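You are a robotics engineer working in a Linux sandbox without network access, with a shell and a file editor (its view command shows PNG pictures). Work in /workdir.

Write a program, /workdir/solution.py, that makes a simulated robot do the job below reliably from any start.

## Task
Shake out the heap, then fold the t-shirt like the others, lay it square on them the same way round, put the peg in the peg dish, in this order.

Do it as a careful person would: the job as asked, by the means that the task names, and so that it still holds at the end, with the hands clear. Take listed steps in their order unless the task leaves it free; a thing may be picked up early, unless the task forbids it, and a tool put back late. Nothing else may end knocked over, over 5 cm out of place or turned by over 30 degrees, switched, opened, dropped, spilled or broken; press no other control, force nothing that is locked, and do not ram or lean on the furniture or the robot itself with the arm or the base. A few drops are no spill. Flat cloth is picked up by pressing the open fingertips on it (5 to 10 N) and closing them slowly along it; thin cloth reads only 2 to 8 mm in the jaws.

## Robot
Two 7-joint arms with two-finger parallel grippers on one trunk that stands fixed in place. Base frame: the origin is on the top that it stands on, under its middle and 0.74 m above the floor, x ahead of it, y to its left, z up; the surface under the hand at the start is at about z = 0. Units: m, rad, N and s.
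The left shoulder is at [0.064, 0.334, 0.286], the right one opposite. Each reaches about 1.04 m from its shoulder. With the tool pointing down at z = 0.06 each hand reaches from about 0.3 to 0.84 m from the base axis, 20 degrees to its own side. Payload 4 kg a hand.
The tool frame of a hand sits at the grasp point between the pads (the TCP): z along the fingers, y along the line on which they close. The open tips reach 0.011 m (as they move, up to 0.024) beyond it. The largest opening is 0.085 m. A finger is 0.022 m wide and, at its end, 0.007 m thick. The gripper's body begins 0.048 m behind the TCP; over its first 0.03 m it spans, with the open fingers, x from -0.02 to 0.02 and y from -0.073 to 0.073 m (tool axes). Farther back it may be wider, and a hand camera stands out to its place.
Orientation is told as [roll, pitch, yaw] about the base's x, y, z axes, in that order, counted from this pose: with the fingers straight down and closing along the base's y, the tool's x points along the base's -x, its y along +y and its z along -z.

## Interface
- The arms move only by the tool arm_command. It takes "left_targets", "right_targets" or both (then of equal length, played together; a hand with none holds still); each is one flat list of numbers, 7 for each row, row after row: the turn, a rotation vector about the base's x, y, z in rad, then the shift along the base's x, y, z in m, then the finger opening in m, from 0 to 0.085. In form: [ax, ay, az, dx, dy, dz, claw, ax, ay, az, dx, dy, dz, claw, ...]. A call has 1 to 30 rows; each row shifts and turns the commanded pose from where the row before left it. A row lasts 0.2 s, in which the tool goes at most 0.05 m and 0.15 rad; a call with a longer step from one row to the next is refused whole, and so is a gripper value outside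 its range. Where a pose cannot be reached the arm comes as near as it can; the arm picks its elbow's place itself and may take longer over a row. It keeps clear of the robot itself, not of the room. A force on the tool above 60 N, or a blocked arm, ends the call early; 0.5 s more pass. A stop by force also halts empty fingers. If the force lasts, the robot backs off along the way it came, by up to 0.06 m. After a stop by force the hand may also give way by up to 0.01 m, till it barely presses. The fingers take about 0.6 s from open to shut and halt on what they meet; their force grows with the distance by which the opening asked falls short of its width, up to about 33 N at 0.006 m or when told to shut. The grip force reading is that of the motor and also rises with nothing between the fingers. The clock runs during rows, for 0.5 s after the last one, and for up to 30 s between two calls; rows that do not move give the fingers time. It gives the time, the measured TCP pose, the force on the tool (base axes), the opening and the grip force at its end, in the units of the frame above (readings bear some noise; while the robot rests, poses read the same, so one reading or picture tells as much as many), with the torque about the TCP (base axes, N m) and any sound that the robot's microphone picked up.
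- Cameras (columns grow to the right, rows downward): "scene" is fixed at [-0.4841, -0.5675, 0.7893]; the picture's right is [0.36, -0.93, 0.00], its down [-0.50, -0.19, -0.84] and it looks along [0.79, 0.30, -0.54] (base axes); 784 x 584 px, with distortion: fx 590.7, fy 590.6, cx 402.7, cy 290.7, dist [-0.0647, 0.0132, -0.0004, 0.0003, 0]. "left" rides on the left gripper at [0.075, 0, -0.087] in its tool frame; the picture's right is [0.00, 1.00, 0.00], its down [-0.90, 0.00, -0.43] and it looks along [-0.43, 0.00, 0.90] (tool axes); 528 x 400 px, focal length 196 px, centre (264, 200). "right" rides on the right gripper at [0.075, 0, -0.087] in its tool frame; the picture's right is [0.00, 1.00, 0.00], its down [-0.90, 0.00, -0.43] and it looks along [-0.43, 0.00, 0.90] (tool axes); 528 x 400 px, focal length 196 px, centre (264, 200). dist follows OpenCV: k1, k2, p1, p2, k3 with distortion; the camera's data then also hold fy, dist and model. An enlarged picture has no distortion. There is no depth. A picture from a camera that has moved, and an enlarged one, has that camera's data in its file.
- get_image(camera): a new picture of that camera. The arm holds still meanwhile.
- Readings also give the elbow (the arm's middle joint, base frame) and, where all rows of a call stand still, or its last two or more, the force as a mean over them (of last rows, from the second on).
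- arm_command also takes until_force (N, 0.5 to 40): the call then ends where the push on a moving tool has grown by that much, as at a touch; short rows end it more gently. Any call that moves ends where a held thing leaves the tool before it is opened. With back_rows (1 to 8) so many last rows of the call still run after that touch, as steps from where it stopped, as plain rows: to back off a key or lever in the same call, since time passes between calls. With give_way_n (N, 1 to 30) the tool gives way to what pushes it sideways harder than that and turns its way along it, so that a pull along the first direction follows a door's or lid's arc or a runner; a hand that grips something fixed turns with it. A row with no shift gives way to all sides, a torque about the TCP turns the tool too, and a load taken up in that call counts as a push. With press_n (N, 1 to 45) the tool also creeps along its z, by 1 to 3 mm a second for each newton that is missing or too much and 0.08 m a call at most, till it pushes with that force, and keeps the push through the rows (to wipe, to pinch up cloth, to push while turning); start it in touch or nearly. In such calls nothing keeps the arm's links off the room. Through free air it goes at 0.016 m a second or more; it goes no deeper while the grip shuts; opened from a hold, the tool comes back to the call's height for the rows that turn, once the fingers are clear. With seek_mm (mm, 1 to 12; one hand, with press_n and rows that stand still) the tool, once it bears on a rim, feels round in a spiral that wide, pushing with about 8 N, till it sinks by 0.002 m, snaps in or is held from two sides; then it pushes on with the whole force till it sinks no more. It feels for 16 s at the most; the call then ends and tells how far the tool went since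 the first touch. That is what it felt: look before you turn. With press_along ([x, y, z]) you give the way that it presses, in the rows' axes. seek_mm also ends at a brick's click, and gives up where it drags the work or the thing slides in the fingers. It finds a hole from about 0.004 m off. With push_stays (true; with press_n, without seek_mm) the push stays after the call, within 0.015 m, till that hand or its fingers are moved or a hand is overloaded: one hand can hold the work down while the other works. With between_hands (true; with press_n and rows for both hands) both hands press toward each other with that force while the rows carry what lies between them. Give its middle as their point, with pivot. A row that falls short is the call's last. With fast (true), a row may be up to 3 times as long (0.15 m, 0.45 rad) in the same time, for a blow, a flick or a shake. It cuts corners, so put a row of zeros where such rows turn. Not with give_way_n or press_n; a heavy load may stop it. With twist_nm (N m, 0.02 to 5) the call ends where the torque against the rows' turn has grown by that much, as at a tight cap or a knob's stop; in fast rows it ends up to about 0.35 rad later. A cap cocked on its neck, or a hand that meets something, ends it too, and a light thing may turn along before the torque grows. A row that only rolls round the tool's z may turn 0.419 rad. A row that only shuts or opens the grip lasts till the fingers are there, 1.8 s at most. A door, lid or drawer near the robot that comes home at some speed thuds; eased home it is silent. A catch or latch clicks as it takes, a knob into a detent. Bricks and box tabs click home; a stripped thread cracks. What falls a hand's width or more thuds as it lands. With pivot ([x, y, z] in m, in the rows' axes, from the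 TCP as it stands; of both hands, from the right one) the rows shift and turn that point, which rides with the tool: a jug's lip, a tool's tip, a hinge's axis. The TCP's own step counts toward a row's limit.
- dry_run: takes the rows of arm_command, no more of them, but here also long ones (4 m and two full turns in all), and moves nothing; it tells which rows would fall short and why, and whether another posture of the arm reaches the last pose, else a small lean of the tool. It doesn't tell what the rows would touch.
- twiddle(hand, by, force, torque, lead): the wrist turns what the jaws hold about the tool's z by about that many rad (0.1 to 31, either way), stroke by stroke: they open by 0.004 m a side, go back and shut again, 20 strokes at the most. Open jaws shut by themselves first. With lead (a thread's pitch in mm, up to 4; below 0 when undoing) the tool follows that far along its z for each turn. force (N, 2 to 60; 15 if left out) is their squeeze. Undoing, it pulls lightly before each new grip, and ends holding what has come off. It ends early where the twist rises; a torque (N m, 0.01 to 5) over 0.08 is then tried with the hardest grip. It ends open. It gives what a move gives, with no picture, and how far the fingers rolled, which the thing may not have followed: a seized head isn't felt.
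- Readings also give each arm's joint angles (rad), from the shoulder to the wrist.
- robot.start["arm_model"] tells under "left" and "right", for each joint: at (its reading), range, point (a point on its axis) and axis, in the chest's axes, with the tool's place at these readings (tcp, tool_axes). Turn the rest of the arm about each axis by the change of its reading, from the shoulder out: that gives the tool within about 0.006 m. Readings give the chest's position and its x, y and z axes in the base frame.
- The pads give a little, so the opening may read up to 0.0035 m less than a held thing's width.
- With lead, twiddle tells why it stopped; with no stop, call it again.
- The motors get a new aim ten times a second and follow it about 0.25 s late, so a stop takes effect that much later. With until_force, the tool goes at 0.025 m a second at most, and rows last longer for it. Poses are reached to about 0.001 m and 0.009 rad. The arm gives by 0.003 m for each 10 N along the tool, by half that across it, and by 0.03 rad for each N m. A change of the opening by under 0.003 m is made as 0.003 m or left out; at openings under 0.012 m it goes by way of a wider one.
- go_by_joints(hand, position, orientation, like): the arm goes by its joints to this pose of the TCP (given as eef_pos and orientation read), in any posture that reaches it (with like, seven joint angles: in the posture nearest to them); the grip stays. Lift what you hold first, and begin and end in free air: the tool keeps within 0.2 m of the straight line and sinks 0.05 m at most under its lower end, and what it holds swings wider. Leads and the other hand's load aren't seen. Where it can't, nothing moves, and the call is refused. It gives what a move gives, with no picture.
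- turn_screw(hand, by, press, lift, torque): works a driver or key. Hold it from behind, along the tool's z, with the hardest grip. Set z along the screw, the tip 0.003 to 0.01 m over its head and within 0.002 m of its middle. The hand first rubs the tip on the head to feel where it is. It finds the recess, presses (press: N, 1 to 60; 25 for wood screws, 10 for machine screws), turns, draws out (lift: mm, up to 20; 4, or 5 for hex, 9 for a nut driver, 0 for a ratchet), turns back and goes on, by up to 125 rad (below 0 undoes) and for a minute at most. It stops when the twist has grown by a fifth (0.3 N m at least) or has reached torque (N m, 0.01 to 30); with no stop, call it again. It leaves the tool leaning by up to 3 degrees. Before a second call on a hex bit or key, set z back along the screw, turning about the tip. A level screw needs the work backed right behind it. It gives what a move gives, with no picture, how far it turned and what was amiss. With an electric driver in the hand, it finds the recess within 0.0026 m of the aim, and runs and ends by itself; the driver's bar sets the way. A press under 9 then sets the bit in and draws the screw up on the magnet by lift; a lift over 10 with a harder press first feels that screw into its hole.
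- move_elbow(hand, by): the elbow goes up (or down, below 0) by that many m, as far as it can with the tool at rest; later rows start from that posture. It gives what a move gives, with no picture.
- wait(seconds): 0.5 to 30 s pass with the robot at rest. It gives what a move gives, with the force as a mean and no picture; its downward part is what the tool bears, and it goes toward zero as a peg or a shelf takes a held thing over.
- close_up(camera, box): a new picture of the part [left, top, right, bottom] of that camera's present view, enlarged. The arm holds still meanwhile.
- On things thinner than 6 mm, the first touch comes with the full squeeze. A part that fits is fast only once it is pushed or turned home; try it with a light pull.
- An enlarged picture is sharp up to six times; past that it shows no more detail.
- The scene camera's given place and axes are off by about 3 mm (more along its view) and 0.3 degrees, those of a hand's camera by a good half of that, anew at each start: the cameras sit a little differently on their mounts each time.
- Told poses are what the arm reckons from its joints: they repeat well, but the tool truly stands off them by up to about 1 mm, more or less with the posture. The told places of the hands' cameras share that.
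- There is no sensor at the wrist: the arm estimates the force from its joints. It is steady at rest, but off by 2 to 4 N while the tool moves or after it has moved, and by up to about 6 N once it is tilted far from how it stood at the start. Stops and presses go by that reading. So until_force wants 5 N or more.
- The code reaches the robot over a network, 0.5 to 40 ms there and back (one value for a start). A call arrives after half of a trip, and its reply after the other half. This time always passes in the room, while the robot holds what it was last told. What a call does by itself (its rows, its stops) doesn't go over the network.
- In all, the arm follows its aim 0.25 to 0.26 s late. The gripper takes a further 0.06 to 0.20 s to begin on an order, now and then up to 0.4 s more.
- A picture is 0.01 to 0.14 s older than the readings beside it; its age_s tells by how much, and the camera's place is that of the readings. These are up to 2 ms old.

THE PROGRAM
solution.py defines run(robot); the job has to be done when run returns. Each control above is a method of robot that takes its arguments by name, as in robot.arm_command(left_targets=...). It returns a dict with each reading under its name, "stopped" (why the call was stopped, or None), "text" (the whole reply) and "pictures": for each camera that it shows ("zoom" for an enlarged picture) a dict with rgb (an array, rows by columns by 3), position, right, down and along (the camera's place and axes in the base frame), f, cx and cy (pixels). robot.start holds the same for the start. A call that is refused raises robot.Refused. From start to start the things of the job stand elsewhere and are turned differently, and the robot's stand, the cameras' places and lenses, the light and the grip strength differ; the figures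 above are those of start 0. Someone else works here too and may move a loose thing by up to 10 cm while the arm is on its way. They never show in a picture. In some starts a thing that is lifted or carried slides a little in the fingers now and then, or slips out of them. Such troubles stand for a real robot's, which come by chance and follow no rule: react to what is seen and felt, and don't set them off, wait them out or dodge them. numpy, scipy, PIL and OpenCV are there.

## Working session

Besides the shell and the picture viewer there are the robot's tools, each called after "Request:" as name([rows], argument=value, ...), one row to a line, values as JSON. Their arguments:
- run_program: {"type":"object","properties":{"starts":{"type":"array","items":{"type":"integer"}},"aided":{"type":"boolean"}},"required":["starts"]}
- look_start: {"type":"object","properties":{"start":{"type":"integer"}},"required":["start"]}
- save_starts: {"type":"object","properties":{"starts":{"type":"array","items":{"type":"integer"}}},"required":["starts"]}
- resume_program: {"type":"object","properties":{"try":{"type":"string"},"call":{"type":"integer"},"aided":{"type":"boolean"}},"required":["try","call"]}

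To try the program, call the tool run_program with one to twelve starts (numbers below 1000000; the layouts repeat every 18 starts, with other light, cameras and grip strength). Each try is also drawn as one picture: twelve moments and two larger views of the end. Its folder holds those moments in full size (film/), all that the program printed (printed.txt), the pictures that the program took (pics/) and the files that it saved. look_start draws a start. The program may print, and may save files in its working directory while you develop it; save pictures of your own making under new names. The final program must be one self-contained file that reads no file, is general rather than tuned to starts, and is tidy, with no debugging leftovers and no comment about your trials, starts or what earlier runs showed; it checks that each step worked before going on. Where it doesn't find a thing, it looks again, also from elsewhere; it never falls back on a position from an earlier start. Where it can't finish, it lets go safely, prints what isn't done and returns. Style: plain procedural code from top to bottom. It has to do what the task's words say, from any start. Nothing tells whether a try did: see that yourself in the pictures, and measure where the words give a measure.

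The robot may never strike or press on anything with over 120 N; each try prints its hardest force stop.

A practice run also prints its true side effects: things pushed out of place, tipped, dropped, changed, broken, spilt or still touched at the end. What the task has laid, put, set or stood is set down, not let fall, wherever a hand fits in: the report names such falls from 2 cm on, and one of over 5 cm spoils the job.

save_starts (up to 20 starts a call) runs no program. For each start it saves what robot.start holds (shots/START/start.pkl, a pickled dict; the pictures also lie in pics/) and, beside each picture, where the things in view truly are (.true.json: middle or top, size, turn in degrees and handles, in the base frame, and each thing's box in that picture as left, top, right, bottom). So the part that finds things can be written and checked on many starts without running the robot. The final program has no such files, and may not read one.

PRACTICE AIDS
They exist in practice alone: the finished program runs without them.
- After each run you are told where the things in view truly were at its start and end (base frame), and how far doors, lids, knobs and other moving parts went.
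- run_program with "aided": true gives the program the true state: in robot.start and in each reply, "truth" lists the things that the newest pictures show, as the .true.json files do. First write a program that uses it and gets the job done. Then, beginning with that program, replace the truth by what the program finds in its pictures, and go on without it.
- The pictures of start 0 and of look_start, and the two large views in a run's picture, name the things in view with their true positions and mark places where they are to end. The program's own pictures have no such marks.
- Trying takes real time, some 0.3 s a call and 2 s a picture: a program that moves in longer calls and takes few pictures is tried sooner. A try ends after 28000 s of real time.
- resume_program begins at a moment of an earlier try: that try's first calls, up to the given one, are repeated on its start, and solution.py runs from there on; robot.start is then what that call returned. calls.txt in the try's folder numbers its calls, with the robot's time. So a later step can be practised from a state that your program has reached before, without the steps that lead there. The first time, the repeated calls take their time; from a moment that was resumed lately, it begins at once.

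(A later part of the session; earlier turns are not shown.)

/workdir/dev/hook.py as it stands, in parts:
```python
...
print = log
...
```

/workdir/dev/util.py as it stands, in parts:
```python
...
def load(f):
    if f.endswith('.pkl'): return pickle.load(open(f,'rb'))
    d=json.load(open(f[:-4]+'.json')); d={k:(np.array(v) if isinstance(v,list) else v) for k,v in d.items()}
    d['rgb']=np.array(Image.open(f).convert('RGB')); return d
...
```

View /workdir/v/a.png

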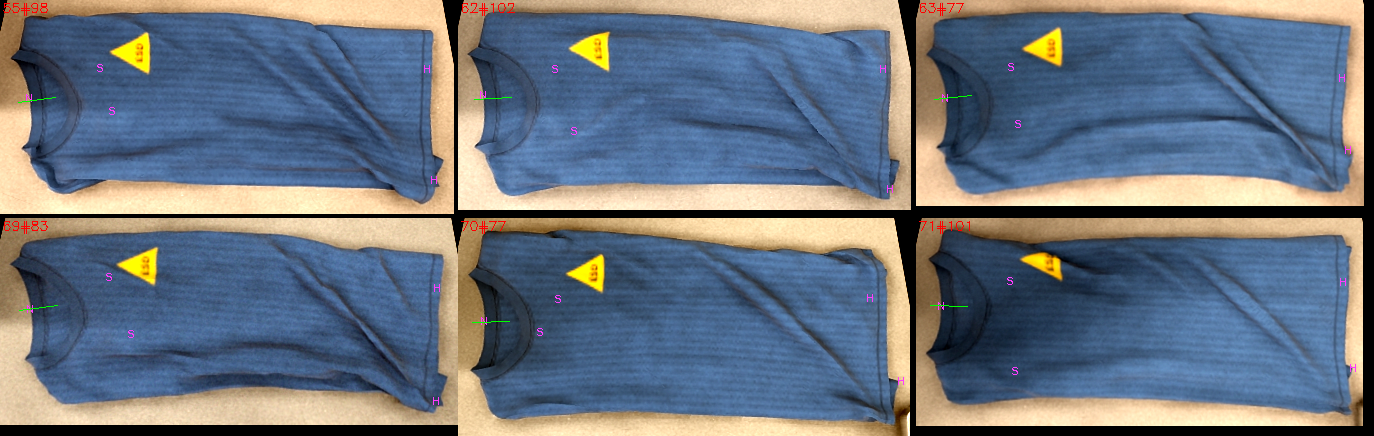

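```bash
cd /workdir && python dev/big.py 0.0012 3 027 55#105 63#84 69#90 70#84 71#108; cp v/a.png v/b.png; ls runs/027_start63 | grep -v '\.st$' | tail -60 | tr '\n' ' '; cat dev/snaps.py; cat dev/show.py; grep -h "SEE placed\|SEE drag\|PILE\|SEE logo" runs/027_start{63,69,70}/log.txt | tail -32 | cut -c1-200
```

```text
55#105 L=0.348 flaw=0.016 off=-0.005 -148/153 -153/151 -149/145 -141/142 -141/140 top 0.04
63#84 L=0.353 flaw=0.018 off=-0.004 -152/130 -156/158 -147/149 -142/141 -139/135 top 0.039
69#90 L=0.346 flaw=0.014 off=0.003 -140/114 -150/151 -141/142 -137/136 -135/130 top 0.047
70#84 L=0.350 flaw=0.022 off=-0.013 -157/145 -159/162 -153/153 -145/141 -142/137 top 0.041
71#108 L=0.358 flaw=0.013 off=0.013 -144/140 -150/147 -143/145 -138/137 -135/135 top 0.036
calls.txt film film.png log.txt p003_view_tray_right.pkl p006_overview_right.pkl p007_look_rightz.pkl p009_overview_right.pkl p013_take_lowest_tip_left.pkl p019_take_lowest_tip_right.pkl p027_overview_right.pkl p028_look_rightz.pkl p033_take_lowest_tip_right.pkl p040_overview_right.pkl p041_look_rightz.pkl p047_take_lowest_tip_left.pkl p055_overview_right.pkl p056_look_rightz.pkl p064_overview_right.pkl p065_look_rightz.pkl p076_overview_right.pkl p077_look_rightz.pkl p083_overview_right.pkl p084_look_rightz.pkl p086_view_tray_right.pkl p088_overview_right.pkl p089_look_rightz.pkl p102_view_tray_right.pkl p103_square_on_pile_rightz.pkl p109_view_tray_right.pkl p110_square_on_pile_rightz.pkl p116_view_tray_right.pkl p117_square_on_pile_rightz.pkl p119_view_tray_right.pkl p121_put_peg_away_right.pkl p124_put_peg_away_right.pkl p127_view_tray_right.pkl pics printed.txt q068_fold_sides.jpg q070_fold_sides.jpg q072_fold_sides.jpg q092_lift_folded.jpg q094_lay_on_pile.jpg q096_lay_on_pile.jpg q098_lay_on_pile.jpg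 solution.py import sys,glob,cv2,numpy as np
R=sorted(glob.glob('/workdir/runs/*'))[-1] if len(sys.argv)<2 else sys.argv[1]
fs=sorted(glob.glob(R+'/q*.jpg')); ims=[cv2.resize(cv2.imread(f),(523,389)) for f in fs]
for im,f in zip(ims,fs): cv2.putText(im,f.split('/')[-1],(5,15),0,0.5,(0,255,255))
while len(ims)%3: ims.append(0*ims[0])
cv2.imwrite('/workdir/v/b.png',np.vstack([np.hstack(ims[i:i+3]) for i in range(0,len(ims),3)]))
import sys; sys.path.insert(0,'/workdir/dev')
from util import *
def marked(f,res=0.002,x=(-0.1,0.78),y=(-0.9,0.5),z=0.005,raw=False):
    p=load(f)
    if raw: return p['rgb']
    im=top(p,z,x,y,res).copy(); T=p.get('truth')
    if T:
        for k,c in list(enumerate(T['own_corners']))+[('N',T['neck'])]:
            q=(int((y[1]-c[1])/res),int((x[1]-c[0])/res)); cv2.circle(im,q,3,(255,0,255),1); cv2.putText(im,str(k),(q[0]+4,q[1]),0,0.45,(255,0,255))
    return im
if __name__=='__main__':
    out,cols,w=sys.argv[1],int(sys.argv[2]),int(sys.argv[3]); fs=[f for f in sys.argv[4:] if f!='raw']
    sheet([marked(f,raw='raw' in sys.argv) for f in fs],cols,'/workdir/v/'+out+'.png',w or None,[f.replace('runs/','')[:-4] for f in fs])
SEE logo False shape (array([0.335, 0.185]), array([ 0.398, -0.918])) 0.5704386435532244 0.12397834487252263
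SEE logo False shape (array([0.422, 0.218]), array([-0.043, -0.999])) 0.6675231043543675 0.06174947028740274
SEE logo [0.187 0.076] shape (array([0.405, 0.217]), array([-0.008, -1.   ])) 0.6572436548132481 0.02000995321056835
SEE logo [0.189 0.081] shape (array([ 0.403, -0.072]), array([ 0.011, -1.   ])) 0.35316347545065246 0.01759378610121823
PILE (array([ 0.252, -0.649]), array([-1.   , -0.029])) 0.35328439877123274
SEE logo [0.189 0.08 ] shape (array([ 0.404, -0.07 ]), array([ 0.012, -1.   ])) 0.35236302422792637 0.01653301702872992
SEE placed [-0.074 -0.006] extent -0.03575173088929989 -0.006077587687749297 -0.15518761733737724 0.14782739143054285
SEE drag [ 0.264 -0.003] [0.069 0.003]
SEE placed [ 0.017 -0.011] extent 0.006645449456142162 0.01802742185532774 -0.1552668858115632 0.14382764413827853
SEE drag [ 0.057 -0.011] [-0.012  0.011]
SEE placed [ 0.007 -0.008] extent 0.006844342483149039 0.01608324520006732 -0.1495398654242158 0.14411412756156278
SEE logo [0.161 0.07 ] shape (array([0.348, 0.226]), array([ 0.47 , -0.883])) 0.5755558683668411 0.16067556335776834
SEE logo False shape (array([0.442, 0.319]), array([ 0.04 , -0.999])) 0.6885609000701982 0.09095462014978306
SEE logo False shape (array([0.428, 0.254]), array([ 0.047, -0.999])) 0.6682183405795448 0.06295792448350233
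SEE logo False shape (array([0.413, 0.287]), array([ 0.036, -0.999])) 0.6699145082483748 0.09577980344771259
SEE logo False shape (array([0.417, 0.262]), array([ 0.009, -1.   ])) 0.6560224120633098 0.08284068568736205
SEE logo [0.199 0.072] shape (array([0.457, 0.294]), array([-0.025, -1.   ])) 0.6689065664291611 0.03176733039480534
SEE logo [0.197 0.066] shape (array([0.443, 0.001]), array([ 0.022, -1.   ])) 0.3457989442416855 0.014133610819360348
PILE (array([ 0.337, -0.605]), array([-1.   ,  0.014])) 0.3569223371627927
SEE logo [0.196 0.066] shape (array([0.444, 0.001]), array([ 0.021, -1.   ])) 0.3454920565069521 0.014007136677206461
SEE placed [-0.09   0.013] extent -0.029946776712973907 -0.007881882132883211 -0.148097069983212 0.1987625390317693
SEE drag [0.246 0.064] [ 0.085 -0.064]
SEE placed [ 0.009 -0.012] extent -0.011503353618097931 0.010429068158206212 -0.13733053953656152 0.16462791325783482
SEE logo [0.162 0.102] shape (array([0.282, 0.177]), array([ 0.599, -0.801])) 0.5363393445807079 0.18054807391337335
SEE logo [0.161 0.103] shape (array([0.281, 0.176]), array([ 0.6, -0.8])) 0.5343545238975191 0.18055024249489737
SEE logo False shape (array([0.41 , 0.248]), array([-0.004, -1.   ])) 0.6821847567432013 0.06289957092922907
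SEE logo False shape (array([0.387, 0.204]), array([ 0.044, -0.999])) 0.675230930624443 0.059525536310065616
SEE logo [0.191 0.078] shape (array([0.418, 0.217]), array([-0.051, -0.999])) 0.6625574024081947 0.014460583590470116
SEE logo [0.188 0.076] shape (array([ 0.397, -0.072]), array([-0.023, -1.   ])) 0.35011825705679994 0.022066404630284003
PILE (array([ 0.25 , -0.639]), array([-0.997, -0.082])) 0.3553329277537847
SEE logo [0.188 0.076] shape (array([ 0.399, -0.072]), array([-0.023, -1.   ])) 0.35025887657844557 0.022134673480451367
SEE placed [-0.079 -0.   ] extent -0.07702626037653414 -0.008574181653182578 -0.25060415675987624 0.16260780696407628
```

View /workdir/v/b.png

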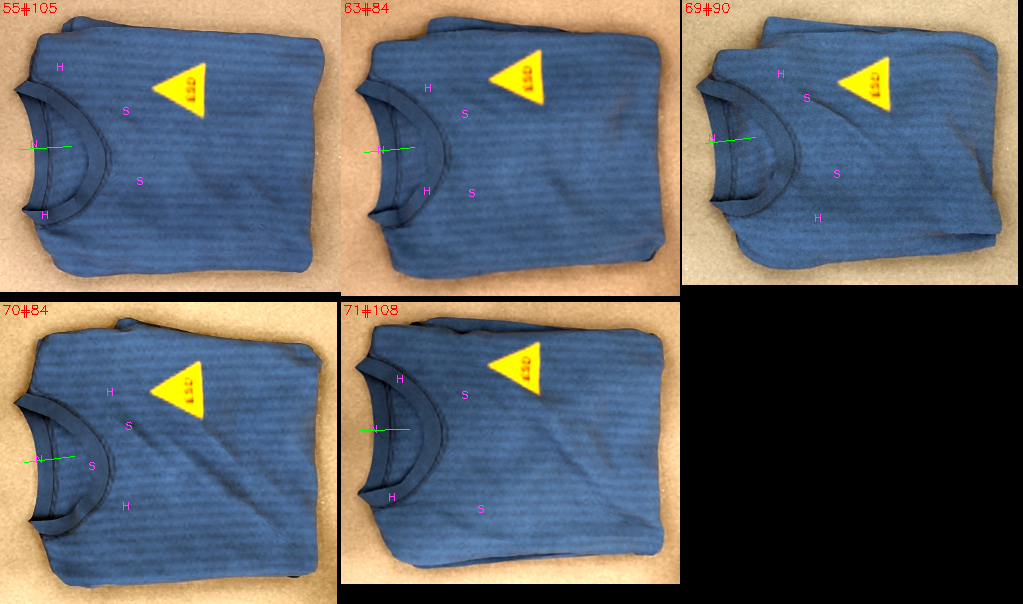

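```bash
cd /workdir && python dev/show.py a 3 520 raw runs/027_start63/p1{03,10,17}_square* runs/027_start69/p*_square* runs/027_start70/p*_square*; python - <<'E'
import cv2,numpy as np,glob
ims=[]
for s in (63,69,70):
    fs=sorted(glob.glob(f'/workdir/runs/027_start{s}/q*l*_*.jpg'))
    fs=[f for f in fs if 'fold_sides' not in f]
    ims.append(np.hstack([cv2.resize(cv2.imread(f)[150:584,250:784],(400,325)) for f in fs[:4]]))
cv2.imwrite('/workdir/v/b.png',np.vstack(ims))
E
```

```text
(no output)
```

View /workdir/v/a.png

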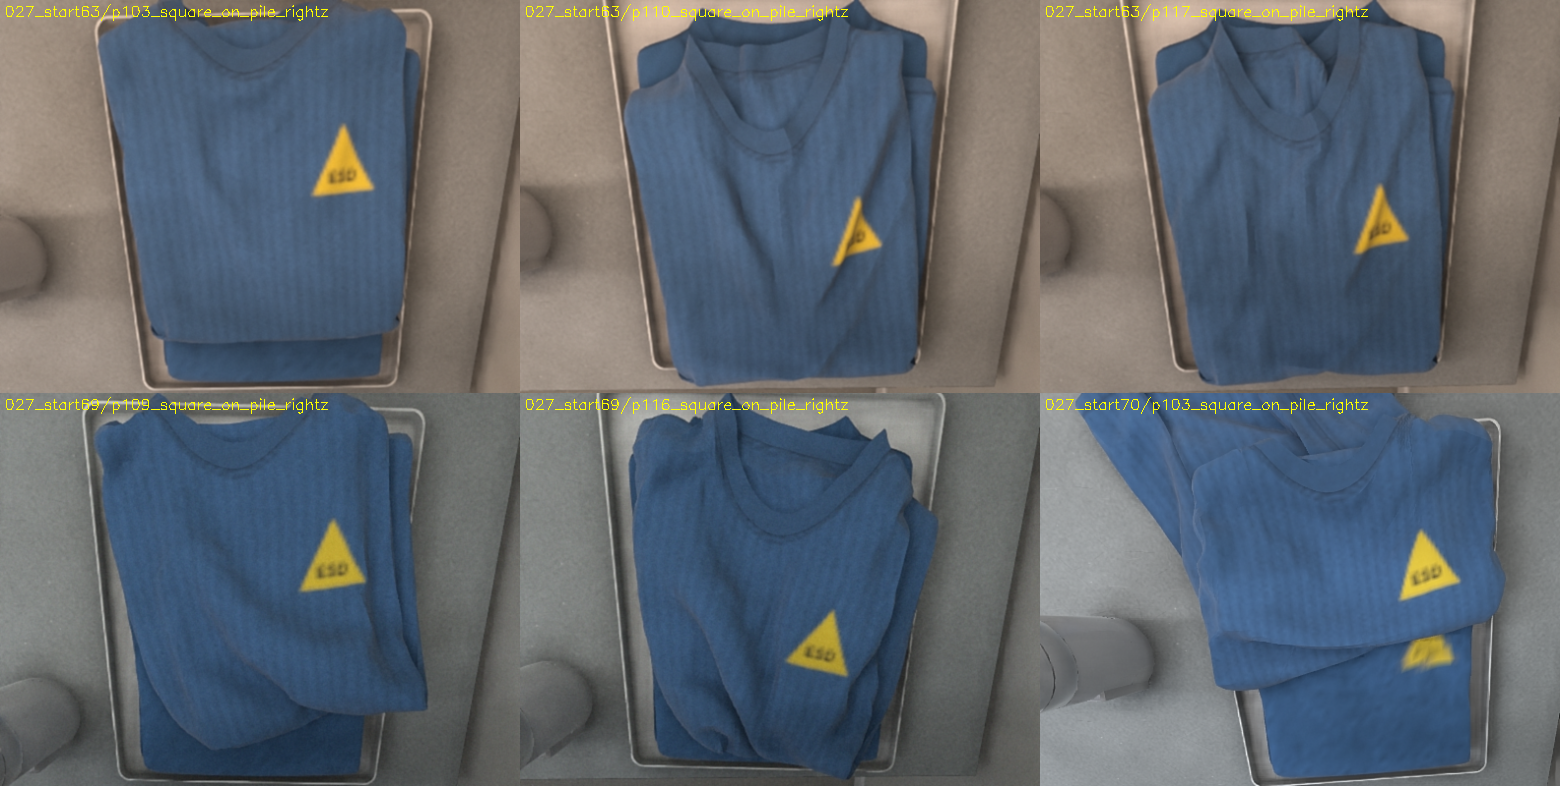

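View /workdir/v/b.png

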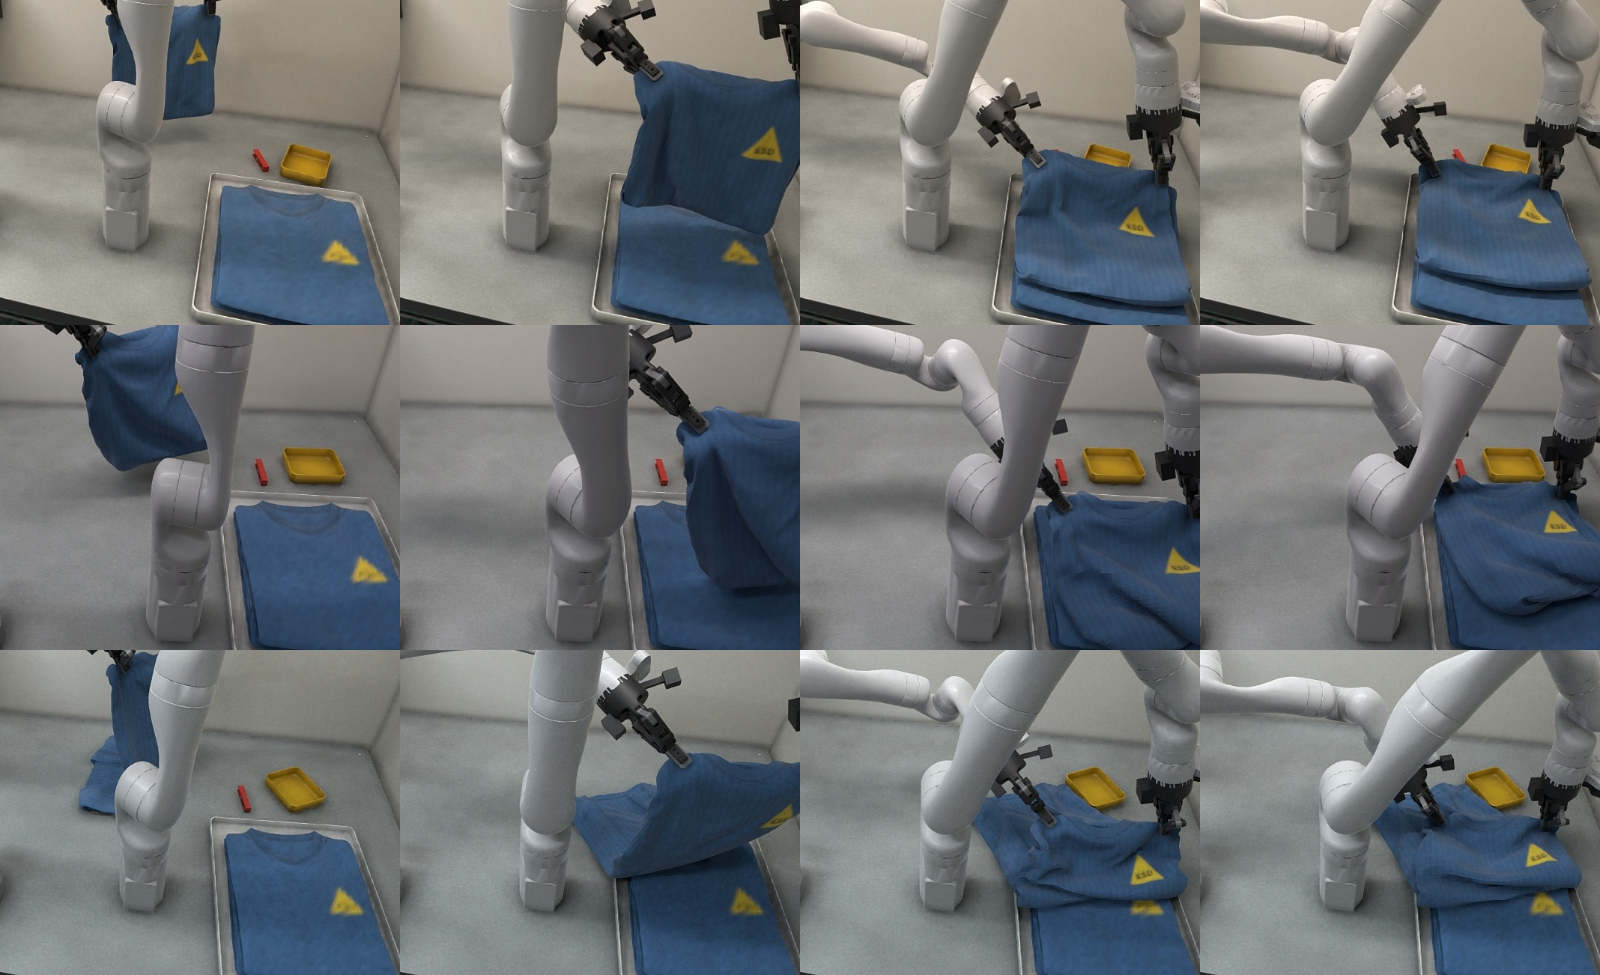

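```bash
cd /workdir && python - <<'E'
import json,glob,pickle
f=glob.glob('shots/0/**/*scene*.true.json',recursive=True)[0]
T=json.load(open(f))
T=T if isinstance(T,list) else T.get('things',T)
for t in T:
    s=json.dumps(t)
    if 'shirt' in s or 'pile' in s or 'tray' in s: print(s[:700])
for f in ('runs/027_start63/p117_square_on_pile_rightz.pkl','runs/027_start63/p103_square_on_pile_rightz.pkl','runs/027_start63/p089_look_rightz.pkl','runs/027_start55/p105_look_rightz.pkl'):
    print(pickle.load(open(f,'rb'))['truth'])
E
python dev/show.py a 2 784 raw runs/027_start63/p003* runs/027_start69/p003*; cat dev/util.py dev/ev.py
```

```text
{"name": "blue work t-shirt", "centre": [0.169, -0.135, 0.041], "corners": [[0.07, -0.071, 0.008], [0.093, -0.264, 0.009], [0.271, -0.205, 0.009], [0.234, -0.051, 0.06]], "top_z": 0.132, "own_corners": [[0.074, -0.147, 0.009], [0.177, -0.113, 0.001], [0.082, -0.242, 0.008], [0.095, -0.071, 0.001]], "lies_open": 0.12, "neck": [0.275, -0.169, 0.004], "box": [240, 350, 353, 482]}
{"name": "folded work t-shirt", "centre": [0.164, -0.662, 0.033], "size": [0.286, 0.372, 0.02], "yaw": -92.0, "tilt": 0, "foot_top_z": [0.024, 0.043], "box": [498, 418, 711, 599]}
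{"name": "folded work t-shirt", "centre": [0.178, -0.662, 0.013], "size": [0.286, 0.372, 0.02], "yaw": -93.0, "tilt": 0, "foot_top_z": [0.0, 0.026], "box": [492, 449, 545, 599]}
{"name": "shirt tray", "centre": [0.169, -0.661, 0.013], "size": [0.335, 0.4, 0.026], "yaw": -92.0, "tilt": 0, "foot_top_z": [0.0, 0.026], "box": [467, 399, 731, 599]}
{'name': 'blue work t-shirt', 'centre': [0.046, -0.658, 0.056], 'corners': [[-0.117, -0.53, 0.057], [-0.09, -0.8, 0.063], [0.232, -0.754, 0.049], [0.188, -0.518, 0.059]], 'top_z': 0.084, 'own_corners': [[0.176, -0.601, 0.047], [0.191, -0.71, 0.05], [0.05, -0.613, 0.048], [0.111, -0.68, 0.055]], 'lies_open': 0.28, 'neck': [0.228, -0.65, 0.049]}
{'name': 'blue work t-shirt', 'centre': [0.123, -0.655, 0.057], 'corners': [[-0.034, -0.519, 0.06], [-0.015, -0.8, 0.063], [0.279, -0.768, 0.037], [0.264, -0.508, 0.052]], 'top_z': 0.086, 'own_corners': [[0.246, -0.6, 0.055], [0.246, -0.717, 0.046], [0.132, -0.611, 0.048], [0.189, -0.681, 0.059]], 'lies_open': 0.27, 'neck': [0.273, -0.643, 0.023]}
{'name': 'blue work t-shirt', 'centre': [0.407, -0.257, 0.014], 'corners': [[0.261, -0.109, 0.018], [0.277, -0.419, 0.008], [0.531, -0.414, 0.015], [0.528, -0.089, 0.017]], 'top_z': 0.039, 'own_corners': [[0.352, -0.147, 0.002], [0.476, -0.148, 0.001], [0.35, -0.2, 0.005], [0.445, -0.192, 0.022]], 'lies_open': 0.28, 'neck': [0.401, -0.091, 0.002]}
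{'name': 'blue work t-shirt', 'centre': [0.448, -0.137, 0.013], 'corners': [[0.298, -0.287, 0.017], [0.573, -0.304, 0.017], [0.577, 0.02, 0.026], [0.301, 0.004, 0.01]], 'top_z': 0.04, 'own_corners': [[0.363, 0.021, 0.004], [0.541, 0.003, 0.004], [0.404, -0.093, 0.005], [0.488, -0.076, 0.018]], 'lies_open': 0.28, 'neck': [0.449, 0.034, 0.002]}
import pickle, numpy as np, cv2, json, glob, os
from PIL import Image
def load(f):
    if f.endswith('.pkl'): return pickle.load(open(f,'rb'))
    d=json.load(open(f[:-4]+'.json')); d={k:(np.array(v) if isinstance(v,list) else v) for k,v in d.items()}
    d['rgb']=np.array(Image.open(f).convert('RGB')); return d
def proj(p,P):
    d=np.asarray(P,float)-p['position']; z=d@p['along']; x=d@p['right']/z; y=d@p['down']/z
    if 'dist' in p:
        k1,k2,p1,p2,k3=p['dist']; r=x*x+y*y; s=1+k1*r+k2*r*r+k3*r**3
        x,y=x*s+2*p1*x*y+p2*(r+2*x*x),y*s+p1*(r+2*y*y)+2*p2*x*y
    u=p['f']*x+p['cx']; v=p.get('fy',p['f'])*y+p['cy']
    return np.where(z>0,u,-1e4),np.where(z>0,v,-1e4)
def ray(p,u,v):
    x=(u-p['cx'])/p['f']; y=(v-p['cy'])/p.get('fy',p['f'])
    if 'dist' in p:
        x,y=cv2.undistortPoints(np.array([[[x,y]]],float),np.eye(3),np.array(p['dist'],float))[0,0]
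    return p['along']+x*p['right']+y*p['down']
def onz(p,u,v,z=0):
    r=ray(p,u,v); return p['position']+r*(z-p['position'][2])/r[2]
def tri(obs):
    A=np.zeros((3,3));b=np.zeros(3)
    for p,u,v in obs:
        r=ray(p,u,v);r/=np.linalg.norm(r);M=np.eye(3)-np.outer(r,r);A+=M;b+=M@p['position']
    return np.linalg.solve(A,b)
def top(p,z=0,x=(-0.25,0.8),y=(-0.95,0.6),res=0.002,grid=True):
    X,Y=np.meshgrid(np.arange(x[1],x[0],-res),np.arange(y[1],y[0],-res),indexing='ij')
    u,v=proj(p,np.stack([X,Y,np.full_like(X,z)],-1))
    im=cv2.remap(p['rgb'],(u-0.5).astype('f4'),(v-0.5).astype('f4'),cv2.INTER_LINEAR)
    if grid:
        for gx in np.arange(np.ceil(x[0]*10)/10,x[1],0.1):
            r=int(round((x[1]-gx)/res)); im[r:r+1,::3]=(255,255,0); cv2.putText(im,f'{gx:.1f}',(0,r),0,0.35,(255,0,0))
        for gy in np.arange(np.ceil(y[0]*10)/10,y[1],0.1):
            c=int(round((y[1]-gy)/res)); im[::3,c:c+1]=(255,255,0); cv2.putText(im,f'{gy:.1f}',(c,10),0,0.35,(255,0,0))
    return im
def sheet(ims,cols,name,w=None,labels=None):
    ims=[np.array(Image.open(i).convert('RGB')) if isinstance(i,str) else i for i in ims]
    if w: ims=[cv2.resize(i,(w,int(i.shape[0]*w/i.shape[1])),interpolation=cv2.INTER_AREA) for i in ims]
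    W=max(i.shape[1] for i in ims);H=max(i.shape[0] for i in ims)
    out=np.zeros((H*((len(ims)+cols-1)//cols),W*cols,3),'u1')
    for k,i in enumerate(ims):
        out[k//cols*H:k//cols*H+i.shape[0],k%cols*W:k%cols*W+i.shape[1]]=i
        if labels: cv2.putText(out,str(labels[k]),(k%cols*W+4,k//cols*H+16),0,0.5,(255,255,0),1)
    Image.fromarray(out).save(name)
import sys; sys.path.insert(0,'/workdir/dev'); from util import *
exec(''.join(open('/workdir/src/'+f).read() for f in ('a_motion.py','b_vision.py','c_unfold.py','d_fold.py','f_job.py')))
np.set_printoptions(precision=3,suppress=True,linewidth=200)
def dataset(pat='*'):
    out=[];last=None
    for f in sorted(glob.glob(f'/workdir/runs/{pat}/p*look_rightz.pkl')):
        p=load(f); T=p.get('truth'); state['corner']=p['corner']; state['tray']=p['corner']-[0.36,0.925]; state['setbacks']=0; m=shirt_mask(p)
        if m.sum()*CELL**2<0.06: continue
        if last is not None and (m^last).sum()<0.04*m.sum(): continue
        last=m; p['name']=f.split('/')[-2].replace('_start','/')+'#'+f.split('/p')[-1][:3]; p['mask']=m; out.append(p)
    return out
def tile(p,marks=(),res=0.0034,lines=()):
    w,e=p['corner']; x=(w-0.66,w); y=(e-1.02,e)
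    im=top(p,0.005,x,y,res,grid=False)[:int(0.66/res),:int(1.016/res)].copy(); T=p.get('truth')
    q=lambda c:(int((y[1]-c[1])/res),int((x[1]-c[0])/res))
    if T:
        for k,c in zip('HHSSN',list(T['own_corners'])+[T['neck']]): cv2.putText(im,k,(q(c)[0]-3,q(c)[1]+3),0,0.35,(255,60,255))
    for c,col in marks: cv2.circle(im,q(c),3,col,-1)
    for l,col in lines: cv2.polylines(im,[np.array([q(c) for c in l])],False,col)
    cv2.putText(im,p['name'],(2,im.shape[0]-5),0,0.45,(255,255,0)); return im
```

View /workdir/v/a.png

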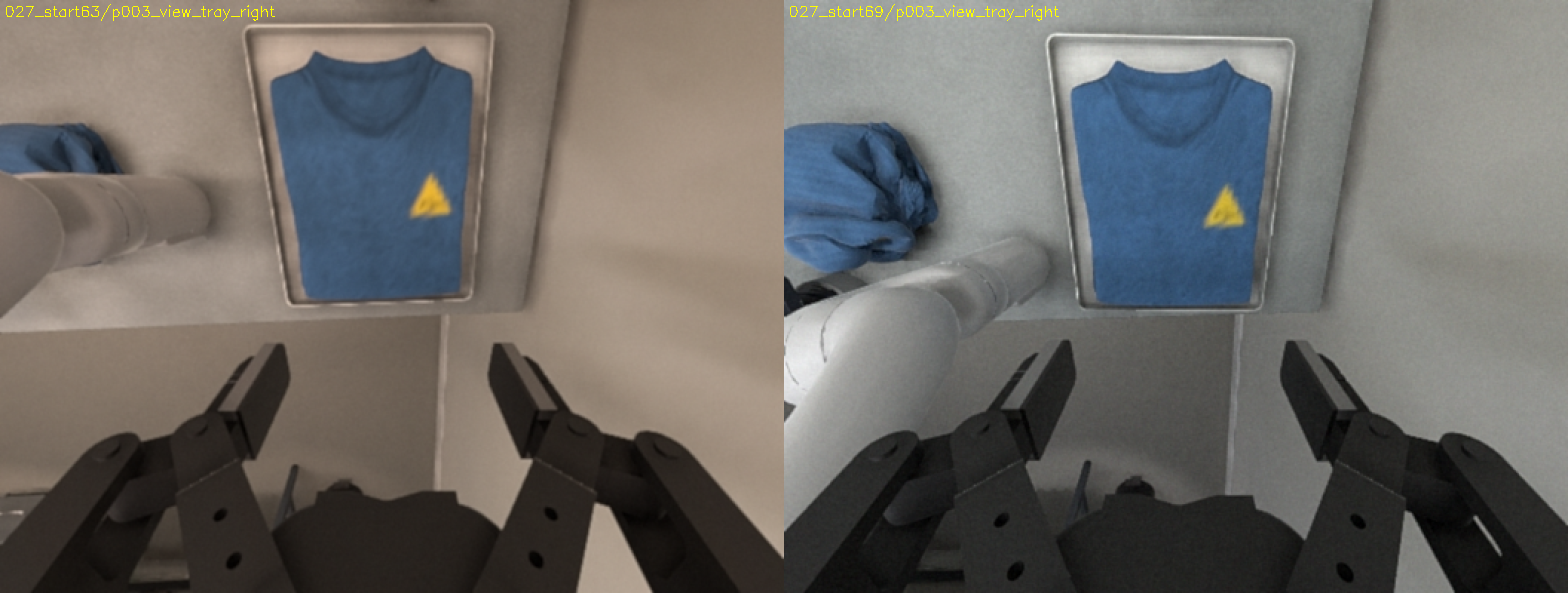

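```bash
cd /workdir && ls runs | sed 's/_start.*//' | uniq -c | awk '{printf "%s:%s ",$2,$1}'; echo; ls runs | grep -v '^0[0-9][0-9]_start[0-9]*$' | tr '\n' ' '; ls -d runs/*start23*; ls dev/*.py | tr '\n' ' '; cat dev/x.sh
```

```text
002:1 003:1 004:4 005:6 006:3 007:1 008:4 009:4 010:4 011:1 012:1 013:2 014:1 015:1 016:1 017:1 018:1 019:1 020:1 021:1 022:1 023:1 024:1 025:1 026:12 027:12 
runs/010_start23
runs/011_start23
runs/012_start23
runs/014_start23
runs/015_start23
runs/016_start23
runs/017_start23
runs/018_start23
runs/019_start23
runs/020_start23
runs/021_start23
runs/022_start23
runs/023_start23
runs/024_start23
runs/025_start23
dev/base.py dev/big.py dev/chain.py dev/e1.py dev/e2.py dev/e3.py dev/e4.py dev/e5.py dev/e6.py dev/e7.py dev/e8.py dev/e9.py dev/ed.py dev/ev.py dev/hook.py dev/kin.py dev/looks.py dev/m1.py dev/m2.py dev/m3.py dev/m4.py dev/m5.py dev/m6.py dev/m7.py dev/main1.py dev/main2.py dev/main3.py dev/mock.py dev/opt.py dev/qs.py dev/show.py dev/snaps.py dev/story.py dev/t1.py dev/t2.py dev/t3.py dev/t4.py dev/t5.py dev/t6.py dev/t7.py dev/t8.py dev/util.py dev/x1.py dev/x2.py #!/bin/bash
cd /workdir; ./mk.sh src/a_motion.py src/b_vision.py src/c_unfold.py src/d_fold.py src/f_job.py dev/hook.py dev/$1.py; echo "VAR = ${2:-0}" >> solution.py
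```

```bash
cd /workdir && for r in 016 017 018 019 020 021 022 023 024 025; do echo "=== $r"; python - <<E
import re
s=open('runs/${r}_start23/solution.py').read()
m=s[s.rfind('def main'):]
print(m[:1100])
E
grep -h "SEE placed\|EXC\|SETB" runs/${r}_start23/log.txt | cut -c1-120; done 2>&1 | cut -c1-190 | head -170
```

```text
=== 016
def main(robot):
    restore(robot, '014_start23', 97)
    if VAR == 1:
        photograph('left'); photograph('right'); draw_through(np.array([0, 1.0]), 0.013)
    if VAR == 2: draw_through(np.array([0, 1.0]), 0.022)
    if VAR == 3: draw_through(np.array([0, 1.0]), 0.04, 0.1, 0.0)
    result()
VAR = 2

=== 017
def main(robot):
    restore(robot, '014_start23', 97)
    if VAR == 1:
        photograph('left'); photograph('right'); draw_through(np.array([0, 1.0]), 0.013)
    if VAR == 2: draw_through(np.array([0, 1.0]), 0.022)
    if VAR == 3: draw_through(np.array([0, 1.0]), 0.04, 0.1, 0.0)
    result()
VAR = 3

EXC Traceback (most recent call last):
=== 018
def main(robot):
    log('CLOCK', time.strftime('%H:%M:%S'))
    if START != 23:
        global holds
        holds = lambda hand: True
        begin(robot); overview()
        return ending(((np.array([min(state['corner'][0] - 0.08, 0.61) - 0.12, shelf_edge() - 0.18]), np.array([0, -1.0])), 0.365, 0.135))
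    restore(robot, '012_start23', 89); DEV['snap'] = 'lay_on_pile'
    fold_hem((np.array([0.546, 0.281]), unit([-0.012, -1.0])), 0.678, 0.130)
    picture, mask = look(); border = outline_of(mask); collar = find_collar(border)
    shape = collar and folded_shape(border, collar); log('SHAPE', shape)
    if shape and shape[3] < FLAW and abs(shape[1] - FOLDED_LENGTH) < 0.045: ending(shape)
VAR = 0

=== 019
def main(robot):
    restore(robot, '018_start23', 117)
    wipe(0.07, 0.078); wipe(-0.05, 0.078); peek()
    wipe(0.07, 0.07); wipe(-0.05, 0.07); peek()
VAR = 0

=== 020
def main(robot):
    restore(robot, '011_start23', 51); DEV['snap'] = 'fold_in_half'
    fold_in_half((np.array([0.439, 0.269]), unit([0.015, -1.0])), 0.132)
    picture, mask = look(); border = outline_of(mask); collar = find_collar(border)
    log('SHAPE', collar and folded_shape(border, collar))
VAR = 0

=== 021
def main(robot):
    restore(robot, '011_start23', 51); DEV['snap'] = 'lift_folded|lay_on_pile'
    fold_in_half((np.array([0.439, 0.269]), unit([0.015, -1.0])), 0.682, 0.132)
    picture, mask = look(); border = outline_of(mask); collar = find_collar(border)
    shape = collar and folded_shape(border, collar); log('SHAPE', shape)
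    ending(shape)
VAR = 0

EXC Traceback (most recent call last):
=== 022
def main(robot):
    restore(robot, '011_start23', 51); DEV['snap'] = 'lift_folded|lay_on_pile'
    fold_in_half((np.array([0.439, 0.269]), unit([0.015, -1.0])), 0.682, 0.132)
    picture, mask = look(); border = outline_of(mask); collar = find_collar(border)
    shape = collar and folded_shape(border, collar); log('SHAPE', shape)
    ending(shape)
VAR = 0

=== 023
def main(robot):
    restore(robot, '022_start23', 69)
    if VAR == 1:
        go([(0.085, 0.135)]); photograph('right')
        go([(0.115, 0.08)]); photograph('right')
        go([(0.075, 0.078)], 0.1); photograph('right')
        sweep_off(-PILE[1]); peek()
VAR = 1

EXC Traceback (most recent call last):
=== 024
def main(robot):
    restore(robot, '022_start23', 69)
    if VAR == 1:
        go([(0.085, 0.135)]); photograph('right')
        go([(0.115, 0.08)]); photograph('right')
        go([(0.075, 0.078)], 0.1); photograph('right')
        sweep_off(-PILE[1]); peek()
VAR = 1

=== 025
def main(robot):
    restore(robot, '022_start23', 69)
    if VAR == 1:
        go([(0.085, 0.135)]); photograph('right')
        go([(0.115, 0.08)]); photograph('right')
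        go([(0.075, 0.078)], 0.1); photograph('right')
        sweep_off(-PILE[1]); peek()
    if VAR == 2:
        go([(0.015, 0.095)]); sweep_off(-PILE[1]); peek()
        point = on_table(PILE, [0.358 - 0.075 - 0.015, 0])
        pinch({'right': (point, heading(-PILE[1]) + np.pi / 2)}, 0.05, PILE_TOP + 0.003)
        z = state['right'][2] + 0.008
        move(right=[to(z=z, lean=None, firm=PINCH), to(point + 0.075 * PILE[1], lean=None, firm=(2, 1, 4))], speed=0.1)
        sweep_off(PILE[1], ['right']); peek()
VAR = 2
```

```bash
cd /workdir && python dev/show.py a 4 400 raw runs/024_start23/p*.pkl runs/025_start23/p*.pkl; grep -h "T {" runs/02[45]_start23/log.txt | cut -c1-250; cat dev/x2.py | head -30
```

```text
     T {'centre': [0.16, -0.601, 0.069], 'top_z': 0.138, 'own_corners': [[0.278, -0.53, 0.108], [0.278, -0.683, 0.099], [0.127, -0.563, 0.048], [0.211, -0.643, 0.066]], 'lies_open': 0.24, 'neck': [0.288, -0.602, 0.083]}
     T {'centre': [0.153, -0.601, 0.058], 'top_z': 0.096, 'own_corners': [[0.259, -0.53, 0.072], [0.252, -0.683, 0.054], [0.126, -0.563, 0.048], [0.21, -0.643, 0.051]], 'lies_open': 0.23, 'neck': [0.269, -0.603, 0.047]}
     T {'centre': [0.165, -0.602, 0.057], 'top_z': 0.09, 'own_corners': [[0.28, -0.533, 0.066], [0.283, -0.681, 0.05], [0.132, -0.563, 0.048], [0.219, -0.644, 0.053]], 'lies_open': 0.25, 'neck': [0.282, -0.605, 0.045]}
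     T {'centre': [0.177, -0.599, 0.057], 'top_z': 0.092, 'own_corners': [[0.309, -0.528, 0.056], [0.307, -0.674, 0.049], [0.136, -0.561, 0.048], [0.227, -0.642, 0.056]], 'lies_open': 0.26, 'neck': [0.293, -0.602, 0.045]}
     T {'centre': [0.177, -0.599, 0.057], 'top_z': 0.092, 'own_corners': [[0.309, -0.528, 0.056], [0.307, -0.674, 0.049], [0.136, -0.561, 0.048], [0.227, -0.642, 0.056]], 'lies_open': 0.26, 'neck': [0.293, -0.602, 0.045]}
     T {'centre': [0.222, -0.595, 0.055], 'top_z': 0.087, 'own_corners': [[0.358, -0.528, 0.053], [0.374, -0.665, 0.042], [0.183, -0.556, 0.048], [0.27, -0.638, 0.054]], 'lies_open': 0.27, 'neck': [0.366, -0.599, 0.019]}
     T {'centre': [0.222, -0.595, 0.055], 'top_z': 0.087, 'own_corners': [[0.358, -0.528, 0.053], [0.374, -0.665, 0.042], [0.183, -0.556, 0.048], [0.27, -0.638, 0.054]], 'lies_open': 0.27, 'neck': [0.366, -0.599, 0.019]}
     T {'centre': [0.155, -0.598, 0.055], 'top_z': 0.087, 'own_corners': [[0.299, -0.532, 0.051], [0.317, -0.667, 0.053], [0.119, -0.559, 0.049], [0.205, -0.641, 0.053]], 'lies_open': 0.29, 'neck': [0.339, -0.597, 0.045]}
     T {'centre': [0.155, -0.598, 0.055], 'top_z': 0.087, 'own_corners': [[0.299, -0.532, 0.051], [0.317, -0.667, 0.053], [0.119, -0.559, 0.049], [0.205, -0.641, 0.053]], 'lies_open': 0.29, 'neck': [0.339, -0.597, 0.045]}
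PILE = (np.array([0.352, -0.59]), np.array([-0.998, -0.059]))
SPAN = 2 * (0.1437 - 0.025)
def st(places): return [(*on_table(PILE, [down, 0]), z, heading(-PILE[1])) for down, z in places]
def peek():
    p = view_tray(); log('PLACED', find_pile(p), on_shirt(PILE, find_logo(p, PILE_TOP + 0.015)))
    enlarge('right', p, on_table(PILE, [[-0.08, -0.18], [-0.08, 0.18], [0.4, -0.18], [0.4, 0.18]]))
def go(places, speed=0.15): play(abreast(SPAN, st(places), speed, [(0.07, -0.45), (0, 0)]))
def main(robot):
    restore(robot, '022_start23', 69)
    if VAR == 1:
        go([(0.085, 0.135)]); photograph('right')
        go([(0.115, 0.08)]); photograph('right')
        go([(0.075, 0.078)], 0.1); photograph('right')
        sweep_off(-PILE[1]); peek()
    if VAR == 2:
        go([(0.015, 0.095)]); sweep_off(-PILE[1]); peek()
        point = on_table(PILE, [0.358 - 0.075 - 0.015, 0])
        pinch({'right': (point, heading(-PILE[1]) + np.pi / 2)}, 0.05, PILE_TOP + 0.003)
        z = state['right'][2] + 0.008
        move(right=[to(z=z, lean=None, firm=PINCH), to(point + 0.075 * PILE[1], lean=None, firm=(2, 1, 4))], speed=0.1)
        sweep_off(PILE[1], ['right']); peek()
```

View /workdir/v/a.png

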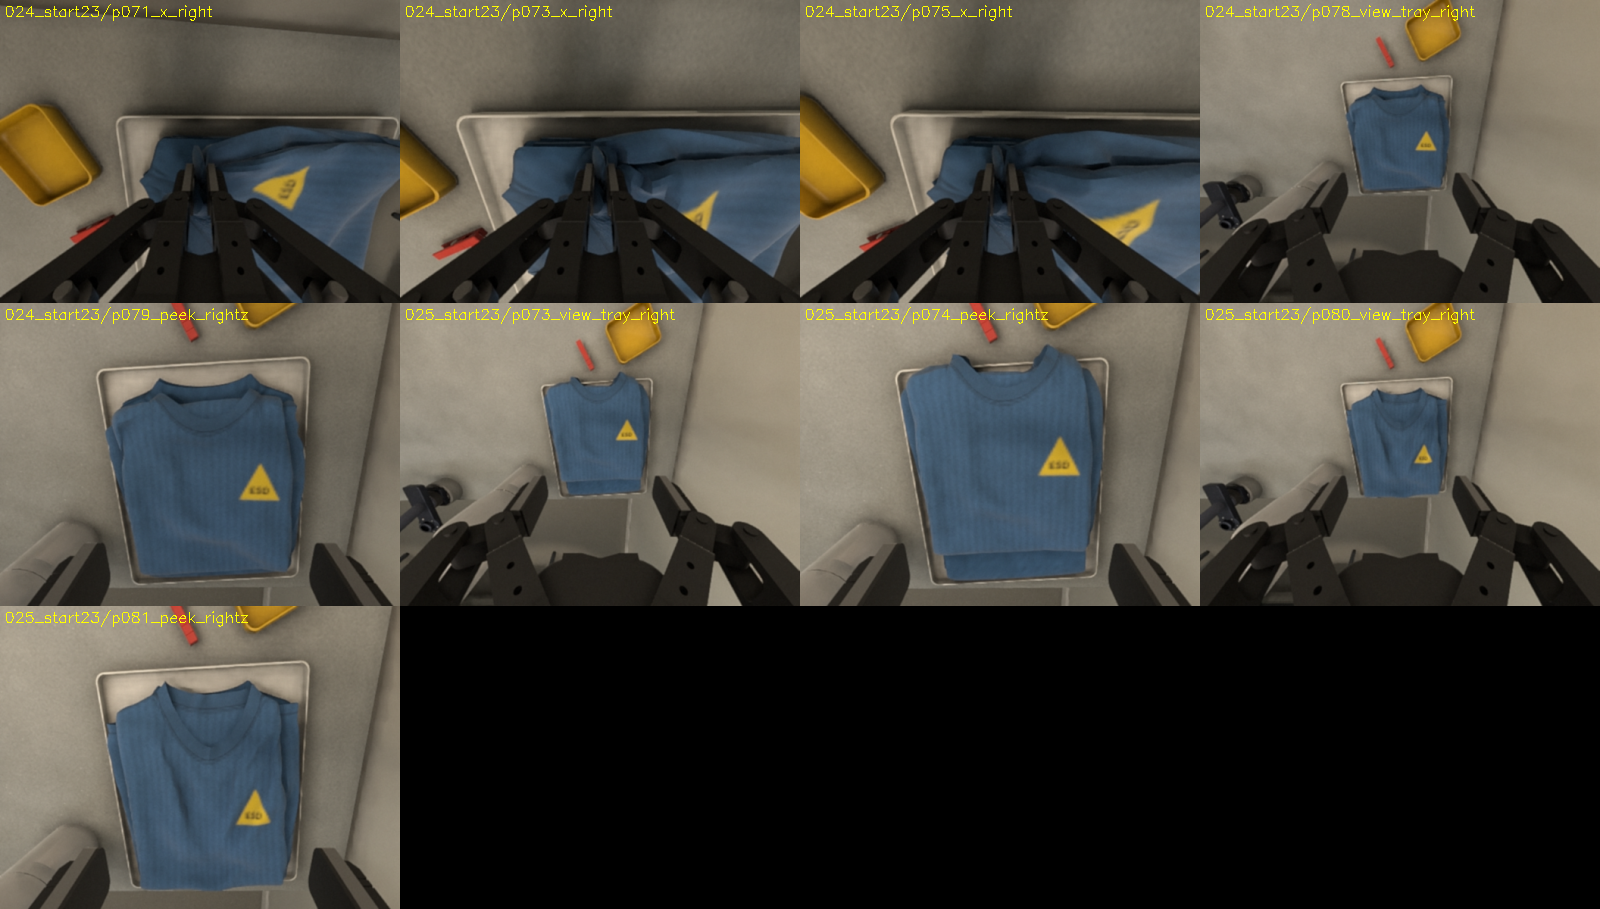

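```bash
cd /workdir && cat dev/looks.py dev/e7.py; python dev/looks.py a 0.0052 10 "027_*"; python -c "
from PIL import Image; print(Image.open('/workdir/v/a.png').size)"
```

```text
exec(open('/workdir/dev/ev.py').read())
# looks.py name res cols patterns
res,cols=float(sys.argv[2]),int(sys.argv[3]); rows=[]
for d in [d for a in sys.argv[4:] for d in sorted(glob.glob('/workdir/runs/'+a))]:
    ims=[];last=None
    for f in sorted(glob.glob(d+'/p*look_rightz.pkl'))[1:]:
        p=load(f); state['corner']=p['corner']; state['tray']=p['corner']-[0.36,0.925]; m=shirt_mask(p)
        if last is not None and (m^last).sum()<0.03*m.sum(): continue
        last=m; p['name']=d.split('start')[1]+'#'+f.split('/p')[-1][:3]; ims.append(tile(p,res=res))
    if ims: rows+=ims+[0*ims[0]]*(-len(ims)%cols)
sheet(rows,cols,'/workdir/v/'+sys.argv[1]+'.png')
exec(open('/workdir/dev/ev.py').read())
log=lambda *a:None
def rec(name):
    def f(*a): R.append((name,a))
    return f
for name in 'fold_in_half lay_open fold_sides take_heap draw_out hang_again'.split(): globals()[name]=rec(name)
ims=[]
for p in dataset(sys.argv[1]):
    state['corner']=p['corner']; state['tray']=p['corner']-[0.36,0.925]; look=lambda:(p,p['mask']); R=[]; r=advance()
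    name,a=R[0] if R else ('folded',())
    if name=='hang_again': name=a[0]
    if name=='lay_open': name+=' +' if a[3] else ''
    im=tile(p,[(x,(255,0,0)) for x in a if isinstance(x,np.ndarray) and x.shape==(2,)],0.0062); cv2.putText(im,name,(2,10),0,0.4,(0,255,0)); ims.append(im)
sheet(ims,10,'/workdir/v/a.png')
(1950, 1512)
```

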